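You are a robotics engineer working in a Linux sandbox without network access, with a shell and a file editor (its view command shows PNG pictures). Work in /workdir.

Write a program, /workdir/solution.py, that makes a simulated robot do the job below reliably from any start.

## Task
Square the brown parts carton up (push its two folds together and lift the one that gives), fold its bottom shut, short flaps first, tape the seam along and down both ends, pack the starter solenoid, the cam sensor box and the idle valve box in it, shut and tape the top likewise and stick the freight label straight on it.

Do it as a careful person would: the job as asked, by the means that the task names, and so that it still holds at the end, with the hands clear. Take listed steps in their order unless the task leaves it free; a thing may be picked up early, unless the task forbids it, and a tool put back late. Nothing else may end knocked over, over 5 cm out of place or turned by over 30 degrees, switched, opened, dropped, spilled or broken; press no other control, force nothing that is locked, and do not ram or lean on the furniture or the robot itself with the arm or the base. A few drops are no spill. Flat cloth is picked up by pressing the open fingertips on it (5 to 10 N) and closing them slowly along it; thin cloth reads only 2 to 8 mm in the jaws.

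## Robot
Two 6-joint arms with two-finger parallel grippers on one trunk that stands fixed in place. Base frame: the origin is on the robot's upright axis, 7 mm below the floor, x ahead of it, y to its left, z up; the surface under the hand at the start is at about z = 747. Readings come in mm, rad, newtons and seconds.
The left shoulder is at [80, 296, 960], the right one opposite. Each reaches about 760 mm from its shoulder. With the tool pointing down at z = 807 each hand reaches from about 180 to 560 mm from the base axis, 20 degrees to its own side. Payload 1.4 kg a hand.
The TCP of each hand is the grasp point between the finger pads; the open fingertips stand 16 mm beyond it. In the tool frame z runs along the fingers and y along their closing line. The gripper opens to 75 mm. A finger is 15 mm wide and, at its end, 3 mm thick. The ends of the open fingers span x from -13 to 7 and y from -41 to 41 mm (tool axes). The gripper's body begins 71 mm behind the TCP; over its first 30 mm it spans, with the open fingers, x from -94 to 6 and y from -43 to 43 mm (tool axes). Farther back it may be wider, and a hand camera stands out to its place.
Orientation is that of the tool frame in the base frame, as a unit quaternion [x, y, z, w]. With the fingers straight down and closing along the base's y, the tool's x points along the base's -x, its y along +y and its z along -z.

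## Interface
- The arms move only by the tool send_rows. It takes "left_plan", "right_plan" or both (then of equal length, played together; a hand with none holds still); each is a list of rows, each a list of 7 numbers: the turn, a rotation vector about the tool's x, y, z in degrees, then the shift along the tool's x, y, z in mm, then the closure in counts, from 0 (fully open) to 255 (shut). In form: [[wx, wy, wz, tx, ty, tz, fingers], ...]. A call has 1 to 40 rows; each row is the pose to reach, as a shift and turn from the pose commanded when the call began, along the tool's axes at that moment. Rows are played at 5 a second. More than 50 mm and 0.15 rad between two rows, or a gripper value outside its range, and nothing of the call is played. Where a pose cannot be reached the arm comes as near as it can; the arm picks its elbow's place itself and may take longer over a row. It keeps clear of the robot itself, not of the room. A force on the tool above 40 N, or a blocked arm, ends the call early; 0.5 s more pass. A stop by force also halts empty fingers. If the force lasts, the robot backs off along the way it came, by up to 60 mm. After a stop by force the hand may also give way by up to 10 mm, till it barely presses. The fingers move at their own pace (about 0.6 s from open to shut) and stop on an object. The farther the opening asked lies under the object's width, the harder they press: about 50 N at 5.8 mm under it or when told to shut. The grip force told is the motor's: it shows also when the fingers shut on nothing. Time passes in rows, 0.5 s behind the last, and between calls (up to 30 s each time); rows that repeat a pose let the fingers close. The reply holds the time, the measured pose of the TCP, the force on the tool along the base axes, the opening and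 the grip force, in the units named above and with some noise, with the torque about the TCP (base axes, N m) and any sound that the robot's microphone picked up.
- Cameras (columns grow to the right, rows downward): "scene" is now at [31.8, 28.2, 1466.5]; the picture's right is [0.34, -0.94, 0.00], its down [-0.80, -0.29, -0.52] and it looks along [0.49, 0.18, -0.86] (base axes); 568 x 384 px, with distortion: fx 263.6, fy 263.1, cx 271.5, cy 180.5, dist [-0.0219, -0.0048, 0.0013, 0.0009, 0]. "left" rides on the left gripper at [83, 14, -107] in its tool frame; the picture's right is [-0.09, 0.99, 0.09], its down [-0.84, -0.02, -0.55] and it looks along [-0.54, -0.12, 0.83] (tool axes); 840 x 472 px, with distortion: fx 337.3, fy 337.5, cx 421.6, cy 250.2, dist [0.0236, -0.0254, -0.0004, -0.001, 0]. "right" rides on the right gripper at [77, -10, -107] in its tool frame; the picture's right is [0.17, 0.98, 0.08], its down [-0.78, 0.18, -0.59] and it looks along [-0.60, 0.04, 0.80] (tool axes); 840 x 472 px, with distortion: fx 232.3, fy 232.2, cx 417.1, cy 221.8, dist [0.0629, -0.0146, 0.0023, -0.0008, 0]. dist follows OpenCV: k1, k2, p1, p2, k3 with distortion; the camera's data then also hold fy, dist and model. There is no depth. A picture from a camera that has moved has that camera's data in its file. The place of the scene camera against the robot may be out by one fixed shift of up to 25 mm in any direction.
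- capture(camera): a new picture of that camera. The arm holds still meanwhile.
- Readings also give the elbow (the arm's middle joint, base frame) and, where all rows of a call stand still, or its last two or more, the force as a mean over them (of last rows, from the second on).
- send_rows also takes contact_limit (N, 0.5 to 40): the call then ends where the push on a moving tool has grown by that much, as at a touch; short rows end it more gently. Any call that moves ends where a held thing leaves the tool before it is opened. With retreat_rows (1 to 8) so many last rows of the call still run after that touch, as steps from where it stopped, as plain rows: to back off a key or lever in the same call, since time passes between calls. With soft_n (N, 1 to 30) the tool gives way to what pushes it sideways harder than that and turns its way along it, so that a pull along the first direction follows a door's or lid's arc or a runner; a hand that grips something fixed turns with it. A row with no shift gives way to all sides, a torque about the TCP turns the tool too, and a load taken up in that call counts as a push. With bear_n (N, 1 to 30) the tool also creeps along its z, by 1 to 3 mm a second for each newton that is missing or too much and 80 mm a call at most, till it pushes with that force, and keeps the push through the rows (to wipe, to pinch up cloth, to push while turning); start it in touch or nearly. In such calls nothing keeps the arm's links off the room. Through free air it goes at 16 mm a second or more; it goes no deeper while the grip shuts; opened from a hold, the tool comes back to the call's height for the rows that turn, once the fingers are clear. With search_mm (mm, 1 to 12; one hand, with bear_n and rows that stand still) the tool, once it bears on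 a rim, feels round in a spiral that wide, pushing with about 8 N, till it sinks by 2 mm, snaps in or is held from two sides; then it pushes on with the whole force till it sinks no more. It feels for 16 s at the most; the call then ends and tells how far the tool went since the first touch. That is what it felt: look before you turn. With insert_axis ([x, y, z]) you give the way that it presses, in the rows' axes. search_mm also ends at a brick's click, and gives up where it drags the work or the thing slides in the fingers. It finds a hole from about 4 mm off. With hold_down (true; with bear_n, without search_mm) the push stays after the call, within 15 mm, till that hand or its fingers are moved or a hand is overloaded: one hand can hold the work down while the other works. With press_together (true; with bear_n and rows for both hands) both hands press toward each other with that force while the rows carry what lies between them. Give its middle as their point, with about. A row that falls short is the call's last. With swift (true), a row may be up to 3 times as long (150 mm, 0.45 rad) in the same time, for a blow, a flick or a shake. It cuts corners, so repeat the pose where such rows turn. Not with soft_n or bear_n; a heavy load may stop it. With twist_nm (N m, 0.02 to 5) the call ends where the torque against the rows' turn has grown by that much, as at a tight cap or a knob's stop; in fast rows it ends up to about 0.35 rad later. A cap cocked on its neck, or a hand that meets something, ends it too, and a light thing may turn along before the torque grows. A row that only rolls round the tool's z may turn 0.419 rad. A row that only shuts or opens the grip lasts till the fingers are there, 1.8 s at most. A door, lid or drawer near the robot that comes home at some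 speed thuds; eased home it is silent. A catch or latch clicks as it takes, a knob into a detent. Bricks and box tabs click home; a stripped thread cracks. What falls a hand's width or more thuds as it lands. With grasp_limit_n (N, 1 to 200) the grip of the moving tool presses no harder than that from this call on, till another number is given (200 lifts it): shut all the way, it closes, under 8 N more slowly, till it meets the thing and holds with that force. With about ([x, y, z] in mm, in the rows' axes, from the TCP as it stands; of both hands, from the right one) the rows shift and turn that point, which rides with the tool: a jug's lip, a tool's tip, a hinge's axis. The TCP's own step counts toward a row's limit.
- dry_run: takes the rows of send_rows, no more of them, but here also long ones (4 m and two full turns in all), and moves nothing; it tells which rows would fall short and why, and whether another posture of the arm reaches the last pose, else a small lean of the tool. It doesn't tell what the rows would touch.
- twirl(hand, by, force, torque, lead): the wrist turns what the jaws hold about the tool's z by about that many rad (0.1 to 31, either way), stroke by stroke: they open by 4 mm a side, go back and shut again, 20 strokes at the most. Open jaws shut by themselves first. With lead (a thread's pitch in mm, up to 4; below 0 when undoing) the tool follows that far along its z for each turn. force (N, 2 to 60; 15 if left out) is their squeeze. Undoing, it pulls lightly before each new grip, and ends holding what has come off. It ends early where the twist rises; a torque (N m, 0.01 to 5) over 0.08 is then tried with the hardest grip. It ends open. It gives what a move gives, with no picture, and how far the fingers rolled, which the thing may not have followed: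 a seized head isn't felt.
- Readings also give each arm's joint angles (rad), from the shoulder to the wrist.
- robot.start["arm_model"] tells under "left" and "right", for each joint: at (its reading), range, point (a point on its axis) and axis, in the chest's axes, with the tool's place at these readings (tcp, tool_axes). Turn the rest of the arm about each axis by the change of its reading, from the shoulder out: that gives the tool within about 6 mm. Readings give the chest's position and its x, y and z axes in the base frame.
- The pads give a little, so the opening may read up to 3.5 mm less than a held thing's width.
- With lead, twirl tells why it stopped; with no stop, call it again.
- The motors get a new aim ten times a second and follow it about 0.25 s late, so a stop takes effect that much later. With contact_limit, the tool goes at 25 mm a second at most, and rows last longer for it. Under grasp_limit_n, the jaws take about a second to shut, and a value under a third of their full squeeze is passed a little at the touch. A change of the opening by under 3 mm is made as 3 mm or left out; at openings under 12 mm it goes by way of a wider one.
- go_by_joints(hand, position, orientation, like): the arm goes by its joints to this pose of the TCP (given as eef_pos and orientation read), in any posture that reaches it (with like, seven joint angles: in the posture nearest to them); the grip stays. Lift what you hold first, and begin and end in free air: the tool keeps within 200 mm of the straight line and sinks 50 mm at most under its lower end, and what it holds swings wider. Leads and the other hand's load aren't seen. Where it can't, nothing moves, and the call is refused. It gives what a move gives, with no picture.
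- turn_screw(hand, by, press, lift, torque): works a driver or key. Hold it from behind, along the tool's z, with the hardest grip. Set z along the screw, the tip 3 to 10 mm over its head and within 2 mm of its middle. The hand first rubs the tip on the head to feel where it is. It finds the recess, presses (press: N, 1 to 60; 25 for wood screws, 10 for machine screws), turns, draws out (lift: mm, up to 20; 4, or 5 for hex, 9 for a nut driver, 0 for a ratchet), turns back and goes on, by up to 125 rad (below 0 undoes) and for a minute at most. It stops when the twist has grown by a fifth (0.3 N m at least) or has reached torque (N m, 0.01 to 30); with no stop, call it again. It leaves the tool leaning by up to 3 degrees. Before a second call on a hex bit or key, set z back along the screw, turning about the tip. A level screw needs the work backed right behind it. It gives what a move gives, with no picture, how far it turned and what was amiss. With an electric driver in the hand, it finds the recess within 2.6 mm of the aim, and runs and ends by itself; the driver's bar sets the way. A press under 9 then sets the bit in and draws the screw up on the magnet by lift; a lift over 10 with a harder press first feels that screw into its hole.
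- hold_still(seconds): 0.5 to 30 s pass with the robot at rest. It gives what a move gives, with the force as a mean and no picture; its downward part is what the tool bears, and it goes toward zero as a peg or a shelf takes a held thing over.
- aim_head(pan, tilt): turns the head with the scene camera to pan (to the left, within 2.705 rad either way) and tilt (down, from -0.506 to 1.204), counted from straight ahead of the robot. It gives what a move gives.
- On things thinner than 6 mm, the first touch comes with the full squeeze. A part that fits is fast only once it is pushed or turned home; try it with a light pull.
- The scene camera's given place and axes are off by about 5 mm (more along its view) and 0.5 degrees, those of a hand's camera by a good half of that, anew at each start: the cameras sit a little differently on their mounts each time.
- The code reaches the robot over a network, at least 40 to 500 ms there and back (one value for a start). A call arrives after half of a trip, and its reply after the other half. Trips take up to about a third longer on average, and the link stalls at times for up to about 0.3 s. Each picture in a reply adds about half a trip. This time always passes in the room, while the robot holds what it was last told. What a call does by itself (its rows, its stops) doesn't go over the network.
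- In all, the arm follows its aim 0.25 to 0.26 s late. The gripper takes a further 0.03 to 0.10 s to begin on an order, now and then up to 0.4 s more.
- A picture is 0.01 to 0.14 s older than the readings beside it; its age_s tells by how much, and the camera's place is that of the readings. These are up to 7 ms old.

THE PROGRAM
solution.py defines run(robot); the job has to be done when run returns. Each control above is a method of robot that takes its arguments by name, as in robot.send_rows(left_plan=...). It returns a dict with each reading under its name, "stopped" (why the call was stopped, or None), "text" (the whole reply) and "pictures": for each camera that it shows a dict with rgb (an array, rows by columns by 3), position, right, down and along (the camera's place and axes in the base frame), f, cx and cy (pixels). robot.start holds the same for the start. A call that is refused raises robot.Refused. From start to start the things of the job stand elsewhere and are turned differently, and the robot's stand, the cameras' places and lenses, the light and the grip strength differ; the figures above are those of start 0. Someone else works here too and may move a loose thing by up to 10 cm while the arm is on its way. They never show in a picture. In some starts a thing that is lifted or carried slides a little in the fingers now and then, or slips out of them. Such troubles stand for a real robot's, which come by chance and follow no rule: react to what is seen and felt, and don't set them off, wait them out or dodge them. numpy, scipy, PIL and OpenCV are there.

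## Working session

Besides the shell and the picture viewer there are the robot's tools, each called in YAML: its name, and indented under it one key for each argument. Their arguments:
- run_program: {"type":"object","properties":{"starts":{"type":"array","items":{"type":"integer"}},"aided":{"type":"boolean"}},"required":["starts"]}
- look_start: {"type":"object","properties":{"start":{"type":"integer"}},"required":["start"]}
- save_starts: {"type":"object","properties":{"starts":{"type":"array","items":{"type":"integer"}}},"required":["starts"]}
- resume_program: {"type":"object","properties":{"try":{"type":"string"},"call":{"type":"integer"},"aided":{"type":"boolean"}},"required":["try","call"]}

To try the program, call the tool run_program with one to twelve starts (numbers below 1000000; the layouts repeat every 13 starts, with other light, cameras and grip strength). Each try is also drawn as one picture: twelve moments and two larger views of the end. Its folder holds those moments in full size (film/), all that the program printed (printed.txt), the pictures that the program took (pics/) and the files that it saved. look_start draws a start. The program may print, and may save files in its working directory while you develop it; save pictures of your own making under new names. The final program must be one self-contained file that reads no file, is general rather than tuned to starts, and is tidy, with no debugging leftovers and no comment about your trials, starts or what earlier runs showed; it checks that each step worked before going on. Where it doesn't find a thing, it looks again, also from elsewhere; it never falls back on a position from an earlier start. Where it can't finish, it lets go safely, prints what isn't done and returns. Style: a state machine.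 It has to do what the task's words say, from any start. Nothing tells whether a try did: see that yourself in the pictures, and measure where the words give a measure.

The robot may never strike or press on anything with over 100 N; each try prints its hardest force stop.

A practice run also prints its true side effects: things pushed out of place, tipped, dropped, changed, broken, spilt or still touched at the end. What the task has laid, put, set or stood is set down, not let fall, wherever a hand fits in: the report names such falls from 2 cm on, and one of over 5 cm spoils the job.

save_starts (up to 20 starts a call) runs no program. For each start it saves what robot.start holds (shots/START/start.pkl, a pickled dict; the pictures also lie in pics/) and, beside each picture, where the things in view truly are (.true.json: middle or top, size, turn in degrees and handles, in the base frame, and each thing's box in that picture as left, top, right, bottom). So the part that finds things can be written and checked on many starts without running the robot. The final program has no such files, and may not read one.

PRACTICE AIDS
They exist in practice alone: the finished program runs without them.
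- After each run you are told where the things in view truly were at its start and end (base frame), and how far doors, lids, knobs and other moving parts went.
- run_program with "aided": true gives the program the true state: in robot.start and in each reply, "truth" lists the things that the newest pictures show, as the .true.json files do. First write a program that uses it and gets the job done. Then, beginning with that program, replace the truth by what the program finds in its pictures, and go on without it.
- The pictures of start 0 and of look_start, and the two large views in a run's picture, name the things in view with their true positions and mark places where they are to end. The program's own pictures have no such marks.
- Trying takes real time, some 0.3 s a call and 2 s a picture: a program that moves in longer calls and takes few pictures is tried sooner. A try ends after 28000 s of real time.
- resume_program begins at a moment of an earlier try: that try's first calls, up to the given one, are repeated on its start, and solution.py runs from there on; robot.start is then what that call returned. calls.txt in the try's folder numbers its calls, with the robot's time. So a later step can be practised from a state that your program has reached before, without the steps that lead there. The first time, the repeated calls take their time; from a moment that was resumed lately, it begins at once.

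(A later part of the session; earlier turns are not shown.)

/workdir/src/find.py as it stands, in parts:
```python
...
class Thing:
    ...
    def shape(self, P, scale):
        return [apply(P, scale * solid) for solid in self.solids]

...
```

View /tmp/a.png

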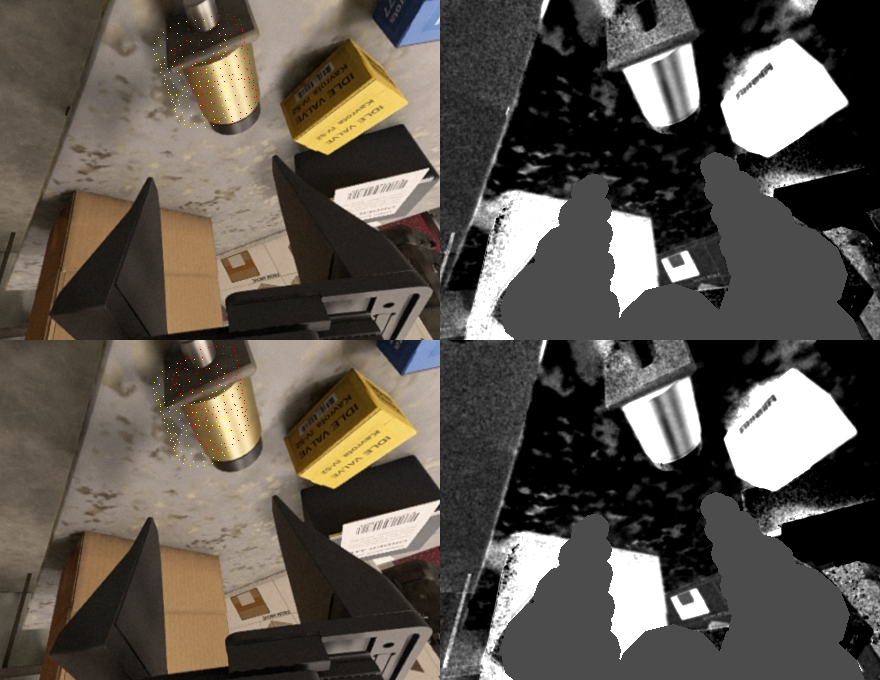

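```bash
cd /workdir && cat dev/lab.py; ls runs/120_start122 | tr '\n' ' '; tail -8 runs/120_start122/log.txt | cut -c1-200; cat runs/123_start132/log.txt | cut -c1-160; df -h /workdir | tail -1
```

```text
exec(open('/workdir/dev/pre.py').read())
import re
ims=[]
_s=search
def search(*a):
    r=_s(*a); print(round(r[0],2),end=" "); return r
for r in map(int,sys.argv[1:]):
  for D in sorted(glob.glob(f'runs/{r:03d}_start*')):
    s=int(D.split('start')[1]); L=open(D+'/log.txt').read()
    m=re.search(r'(\d+) rub_label',L)
    if not m: continue
    ns=sorted(int(f[-7:-4]) for f in glob.glob(f'{D}/v_*.pkl')); n0=max(n for n in ns if n<=int(m[1])); n1=min(n for n in ns if n>n0)
    out=[]
    for n in (n0,n1):
        job,rig,v=at(r,s,n); c=loads(open(f'{D}/ck_{n:03d}.pkl','rb').read())['job'].carton
        try: P=seen_label(rig,c); Q=inv(seam(c))@P; out.append(f"{I(Q[:2,3])} {wrap(heading(Q[:3,0]),180):.1f}")
        except Failed as e: out.append('X')
        if n==n0:
            g=apply(seam(c),level_grid(-130,130,-95,95,0,1.5)); ims.append(v.sample(g)[...,::-1])
    t=job.truth; 
    print(r,s,*out,'| true',wrap(t['freight label']['yaw']-t['carton']['yaw'],90), end=' || ' if len(ims)%2 else '\n')
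while len(ims)%10: ims.append(ims[0]*0)
cv2.imwrite('/tmp/a.png',np.vstack([np.hstack(ims[k:k+10]) for k in range(0,len(ims),10)]))
calls.txt ck_000.pkl ck_045.pkl ck_046.pkl ck_056.pkl ck_064.pkl ck_077.pkl ck_088.pkl ck_098.pkl ck_117.pkl ck_127.pkl ck_146.pkl ck_157.pkl ck_167.pkl ck_173.pkl ck_183.pkl ck_189.pkl ck_231.pkl ck_232.pkl ck_241.pkl ck_251.pkl ck_252.pkl ck_264.pkl ck_276.pkl ck_298.pkl ck_308.pkl ck_318.pkl ck_328.pkl ck_334.pkl ck_344.pkl ck_350.pkl ck_365.pkl ck_375.pkl ck_381.pkl ck_391.pkl ck_401.pkl ck_407.pkl ck_453.pkl ck_454.pkl ck_467.pkl ck_475.pkl ck_476.pkl ck_486.pkl film film.png log.txt moves.txt pics printed.txt solution.py v_046.pkl v_048.pkl v_056.pkl v_059.pkl v_064.pkl v_067.pkl v_077.pkl v_079.pkl v_088.pkl v_090.pkl v_098.pkl v_100.pkl v_105.pkl v_117.pkl v_119.pkl v_127.pkl v_129.pkl v_134.pkl v_146.pkl v_148.pkl v_157.pkl v_159.pkl v_167.pkl v_169.pkl v_173.pkl v_175.pkl v_183.pkl v_185.pkl v_189.pkl v_191.pkl v_195.pkl v_197.pkl v_202.pkl v_231.pkl v_232.pkl v_233.pkl v_236.pkl v_241.pkl v_244.pkl v_251.pkl v_252.pkl v_254.pkl v_264.pkl v_266.pkl v_276.pkl v_278.pkl v_288.pkl v_298.pkl v_300.pkl v_308.pkl v_310.pkl v_318.pkl v_320.pkl v_328.pkl v_330.pkl v_334.pkl v_336.pkl v_344.pkl v_346.pkl v_350.pkl v_352.pkl v_365.pkl v_367.pkl v_375.pkl v_377.pkl v_381.pkl v_383.pkl v_391.pkl v_393.pkl v_401.pkl v_403.pkl v_407.pkl v_409.pkl v_413.pkl v_415.pkl v_420.pkl v_453.pkl v_454.pkl v_456.pkl v_461.pkl v_462.pkl v_467.pkl v_468.pkl v_475.pkl v_476.pkl v_478.pkl v_486.pkl 468 rub_label
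475  seen 0 [544 -109 -35] d [0 0 0] 90 [90 90 90 90] [96] |  |[596 -40 785] y-35 t90
== 476 put_gun_back 0 1297 s cpu 271
476 move_gun [470 -532 -39]
478  confirm gun [436 -574 33] [435 -580 32] 1.0 0.56 T[446 -571 762 32 0]
485 seek_all_over
486  locate gun [466 -534 -39] 1.0 0.91 T[478 -537 762 -40 0]
END 486 done 1315 s cpu 273
292  seen 0 [433 -98 -19] d [0 0 0] 90 [0 0 0 0] [80] |  |[458 -17 799] y-19 t90
== 292 pack 0 735 s cpu 1
292 restage [2 0 0]
292  place restage [490 120 -81] 19
294  confirm cam sensor box [596 21 -81] [596 17 -83] 1.03 1.0 T[598 25 766 97 0]
302 put_in [2 0 0]
304  confirm cam sensor box [490 120 -81] [487 120 -82] 1.01 1.0 T[490 125 766 99 0]
315  seen 0 [433 -98 -19] d [0 0 0] 90 [0 0 0 0] [78] |  |[458 -17 799] y-19 t90
== 315 pack 0 795 s cpu 9
315 restage [13 0 0]
315  place restage [490 120 79] 28
317  confirm idle valve box [605 245 139] [607 243 140] 1.01 0.96 T[606 248 771 -39 0]
325 put_in [11 0 0]
327  confirm idle valve box [490 120 79] [489 123 78] 1.01 0.88 T[493 126 771 -101 0]
338  seen 0 [433 -98 -19] d [0 0 0] 90 [0 0 0 0] [79] |  |[458 -17 799] y-19 t90
== 338 pack 0 860 s cpu 17
END 338 fold_top_short 860 s cpu 17
/dev/vda        252G  8.0G   74G  10% /
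```

```bash
cd /workdir && ls runs/120_start122/film; python3 -c "
from PIL import Image; import glob
for f in sorted(glob.glob('runs/120_start122/film/*'))[-3:]+['runs/120_start122/film.png']: print(f, Image.open(f).size)"; ls runs/120_start122/pics | tail -8; cat runs/120_start122/printed.txt | tail -3
sed -i "s|c=loads(open(f'{D}/ck_{n:03d}.pkl','rb').read())\['job'\].carton|c=loads(open(max(f for f in glob.glob(f'{D}/ck_*.pkl') if int(f[-7:-4])<=n),'rb').read())['job'].carton|" dev/lab.py; cat src/label.py
```

```text
00_0s.png
01_155s.png
02_400s.png
03_563s.png
04_822s.png
05_879s.png
06_1010s.png
07_1107s.png
08_1227s.png
09_1241s.png
10_1297s.png
11_1315s.png
runs/120_start122/film/09_1241s.png (640, 400)
runs/120_start122/film/10_1297s.png (640, 400)
runs/120_start122/film/11_1315s.png (640, 400)
runs/120_start122/film.png (1280, 1000)
508_scene.json
508_scene.png
509_scene.json
509_scene.png
511_right.json
511_right.png
519_scene.json
519_scene.png
The carton is packed, taped and labelled.
LABEL_PITCHES, LABEL_ASIDE = (10, 20, 30, 40, 50), 37
LABEL_PINCHES = np.array([tip_at(vec(-22, -22 * sind(yaw), 0), rot(UP, yaw) @ frame(X, face * UP), TIP)
                          for yaw in range(-90, 91, 10) for face in (1, -1)])


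def label_end(L, pitch):
    """The axes of the free third of a label at L when that is bent up."""
    return L @ pose(-LABEL[0] / 6 * X) @ turn(Y, pitch)


def label_rooms(rig, hand, L, G, widths):
    """For each pinch G of the label at L, the pitch that leaves most room, and that room."""
    arm, near, rooms = rig.arms[hand], rig.room["feeder"][:1] + rig.room["carton"], []
    for pitch, width in zip(LABEL_PITCHES, widths):
        E = label_end(L, pitch)
        ways = np.stack([E @ pose(-35 * X) @ G, E @ G, pose(90 * UP) @ E @ G], 1)
        close = np.minimum(4 * box_gap(moved(E @ G, hand_balls(width)), near),
                           1.5 * box_gap(arm_balls(arm, arm.joints(E @ G)[0], BODY_BALLS), near))
        spare = np.minimum(leeway(rig, hand, ways, ("arm", "feeder", "carton"), width), close)
        rooms.append(np.minimum(spare, 20) - 0.12 * abs(pitch - 22))
    return np.array(LABEL_PITCHES)[np.argmax(rooms, 0)], np.max(rooms, 0)


def label_plan(rig, carton, L, hands=HANDS, G=LABEL_PINCHES):
    """The room, the hand, its pinch, the label's place on the carton and the pitches to take and to lay it with."""
    plans = []
    for hand in hands:
        take, first = label_rooms(rig, hand, L, G, np.minimum(24 + 76 * sind(LABEL_PITCHES), 75))
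        for place in (seam(carton) @ pose(side * LABEL_ASIDE * Y) @ turn(UP, way) for side in (1, -1) for way in (0, 180)):
            lay, second = label_rooms(rig, hand, place, G, [4] * len(LABEL_PITCHES))
            k = np.argmax(np.minimum(first, second) + 0.1 * (first + second))
            plans.append((min(first[k], second[k]), hand, G[k], place, take[k], lay[k]))
    return max(plans, key=lambda plan: plan[0])


def lay_label(rig, carton, feeder):
    """Peels the label off its feeder by its free end and lays it on the carton, along the seam."""
    room, hand, G, place, take, lay = label_plan(rig, carton, feeder.P)
    if room <= -3:
        raise Failed("the label is out of reach")
    travel(rig, hand, label_end(feeder.P, take) @ pose(-35 * X) @ G, closure(24 + 76 * sind(take)))
    feeder.confirm(rig, "scene")
    T = label_end(feeder.P, take) @ G
    rig.move(speed=50, rest=2, **{hand: T})
    rig.grip(**{hand: SHUT})
    rig.move(speed=60, **{hand: pose(90 * UP) @ T})
    rig.arms[hand].take(moved(inv(G), outline_balls([(turn(Y, 18) @ pose(38 * X), (76, 76, 4))])))
    try:
        reach_for_carton(rig, hand, pose(90 * UP) @ label_end(place, lay) @ G, SHUT)
    except Failed:
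        relook(rig, carton)
        *_, place, _, lay = label_plan(rig, carton, feeder.P, (hand,), G[None])
        travel(rig, hand, pose(90 * UP) @ label_end(place, lay) @ G)
    rig.arms[hand].take()
    view, shades, arms = survey(rig)
    if feeder.presence(view, np.where(arms, np.nan, feeder.paint(shades))) > 0.6 * feeder.plainness:
        raise Failed("the label has stayed on the feeder")
    feeder.plainness, T, ahead = 0.0, label_end(place, lay) @ G, place[:3, 0]
    rig.move(speed=45, rest=2, **{hand: [pose(60 * UP + 24 * ahead) @ T, pose(30 * UP + 8 * ahead) @ T, T]})
    rig.grip(**{hand: closure(14)})
    rig.move(speed=40, **{hand: [pose(-30 * ahead) @ T, pose(40 * UP - 45 * ahead) @ T]})


def seen_label(rig, carton):
    """The label's place, from the pale patch that it makes beside the tape; the tape itself may gleam as pale."""
    view, shades, _ = survey(rig)
    grid = level_grid(10 - LENGTH / 2, LENGTH / 2 - 10, 30, WIDTH / 2 - 4, 0, 1.0)
    for S in (seam(carton), seam(carton) @ turn(UP, 180)):
        warmth = view.sample(apply(S, grid), shades)[..., :2].sum(-1)
        pale = warmth < np.percentile(warmth, 75) / 2
        lines = np.flatnonzero(np.abs(pale.sum(0) - LABEL[0]) < 30)
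        if len(lines) > 12:
            aside, along = grid[0, lines, 1], grid[:, 0, 0] @ pale[:, lines] / pale.sum(0)[lines]
            yaw = heading([1, -np.polyfit(aside, along, 1)[0]])
            return S @ pose([along.mean(), aside.max() - LABEL[1] / 2, 0], rot(UP, yaw))
    raise Failed("the label does not lie on the carton")


def rub_label(rig, place):
    """Presses the label on all over with the shut fingertips."""
    points, R = apply(place, [[x, y, 0] for x in (38, 0, -38) for y in (-22, 0, 22)]), attitudes(-UP, 60, 12, 20)
    ways = pose(points)[None] @ tip_at(np.zeros(3), R, TIP)[:, None]
    room = 4 * (moved(ways[:, 0], behind_tips()) @ vec(0, 0, 1, -1) - place[2, 3]).min(1) + 12
    hand, way = handiest(rig, ways, 0.0, np.minimum(room, 22), "the label cannot be reached", -10 * R[:, 2, 2])
    up = pose(20 * UP)
    travel(rig, hand, up @ way[0], SHUT, rest=0)
    rig.move(speed=90, **{hand: [key for T in way for key in (up @ T, T, *[pushing(T, -10 * UP)] * 3, T, up @ T)]})
```

View /workdir/runs/120_start133/film.png

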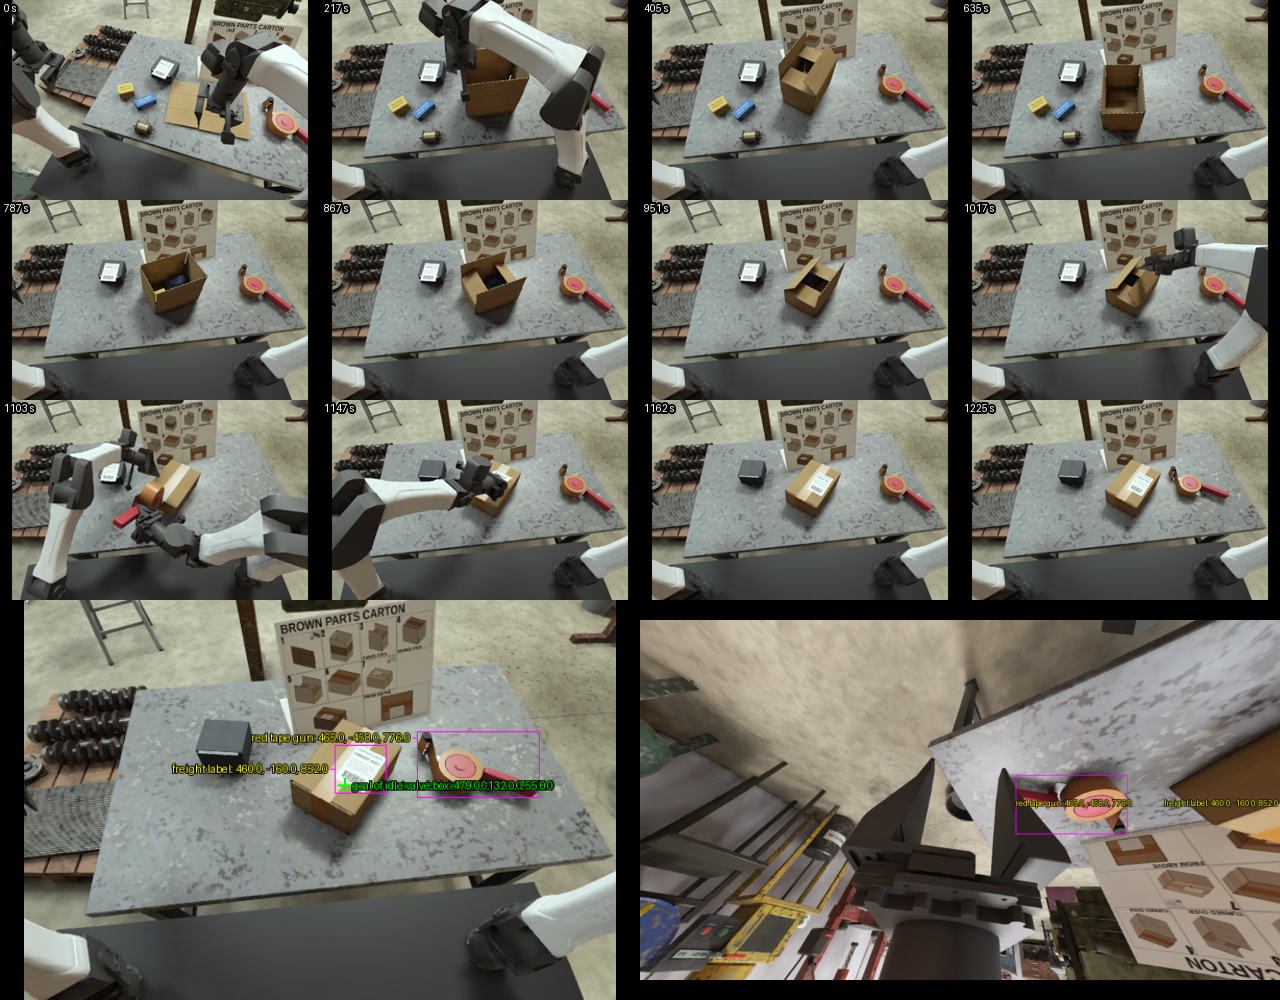

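```bash
cd /workdir && python3 dev/lab.py 120 | tail -8; ls /workdir/*.png /workdir/*.md /workdir/dev/*.md 2>/dev/null; python3 - <<'E'
import cv2,glob,numpy as np
a=cv2.imread('/tmp/a.png')
f=sorted(glob.glob('/workdir/runs/120_start133/pics/*_scene.png'))
im=cv2.imread(f[len(f)//5]); c=cv2.resize(im[0:130,225:405],None,fx=4,fy=4,interpolation=cv2.INTER_CUBIC)
W=max(a.shape[1],c.shape[1]); pad=lambda x: np.pad(x,((0,0),(0,W-x.shape[1]),(0,0)))
cv2.imwrite('/tmp/b.png',np.vstack([pad(a),pad(c)]))
E
```

```text
120 122 [-1 35] -0.9 [-1 35] -0.4 | true 1.0 || 120 123 [-2 33] 0.5 [-2 33] 0.6 | true 0.0
120 124 [-2 38] -0.8 [-2 38] -1.0 | true 1.0 || 120 125 [-3 36] -1.0 [-3 36] -0.9 | true 1.0
120 126 [-2 35] -0.3 [-2 35] 0.7 | true 0.0 || 120 127 [-4 -38] -0.7 [-4 -38] -1.0 | true 1.0
120 128 [-2 38] 0.4 [-2 38] -0.2 | true 0.0 || 120 129 [-2 38] -0.9 [-2 38] -0.9 | true 0.0
120 130 [-3 37] -0.3 [-3 38] 0.4 | true 1.0 || 120 131 [-5 -38] -0.8 [-5 -38] -0.7 | true 0.0
120 132 [-2 38] -0.5 [-1 38] -0.7 | true -1.0 || 120 133 [-3 34] -0.7 [-3 34] -0.8 | true 1.0
```

View /tmp/b.png

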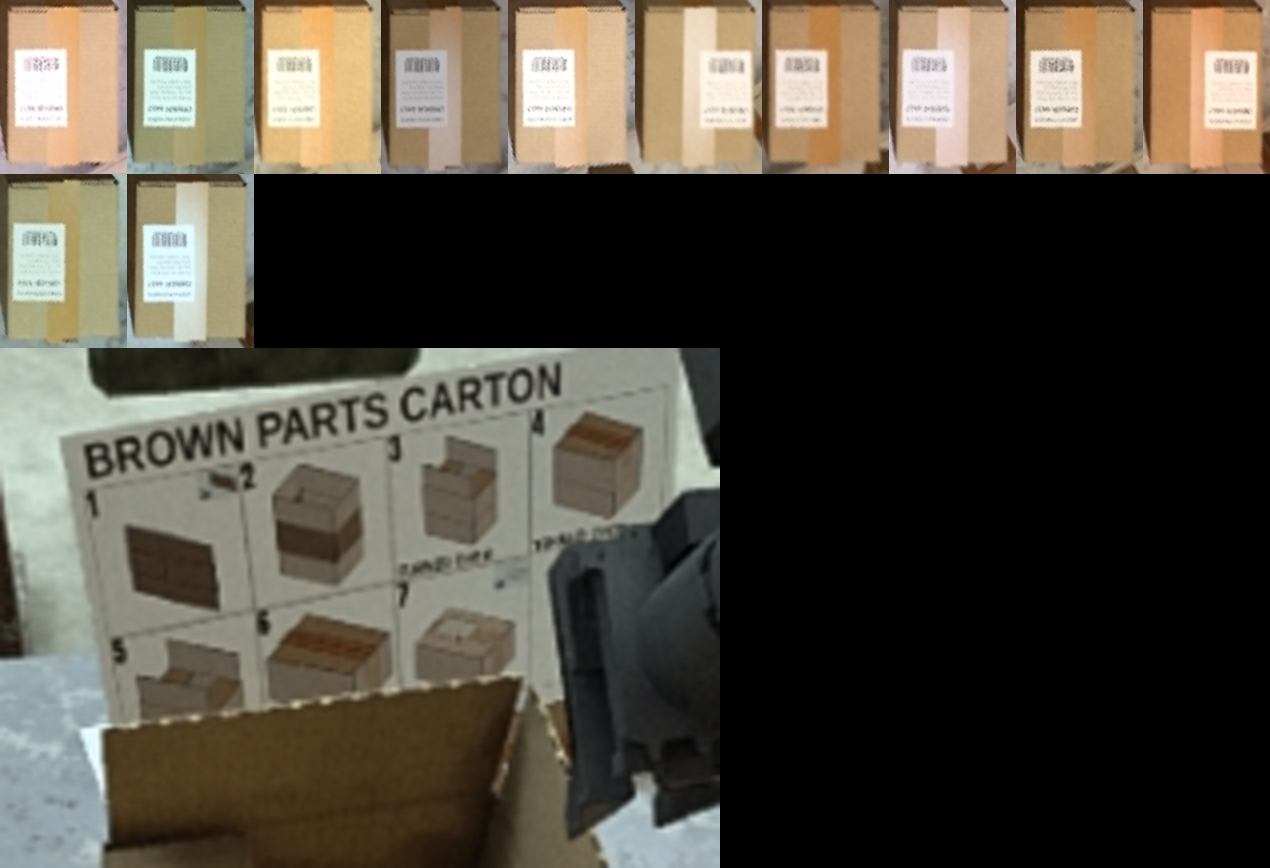

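```bash
cd /workdir && ./mk
```

```text
(no output)
```

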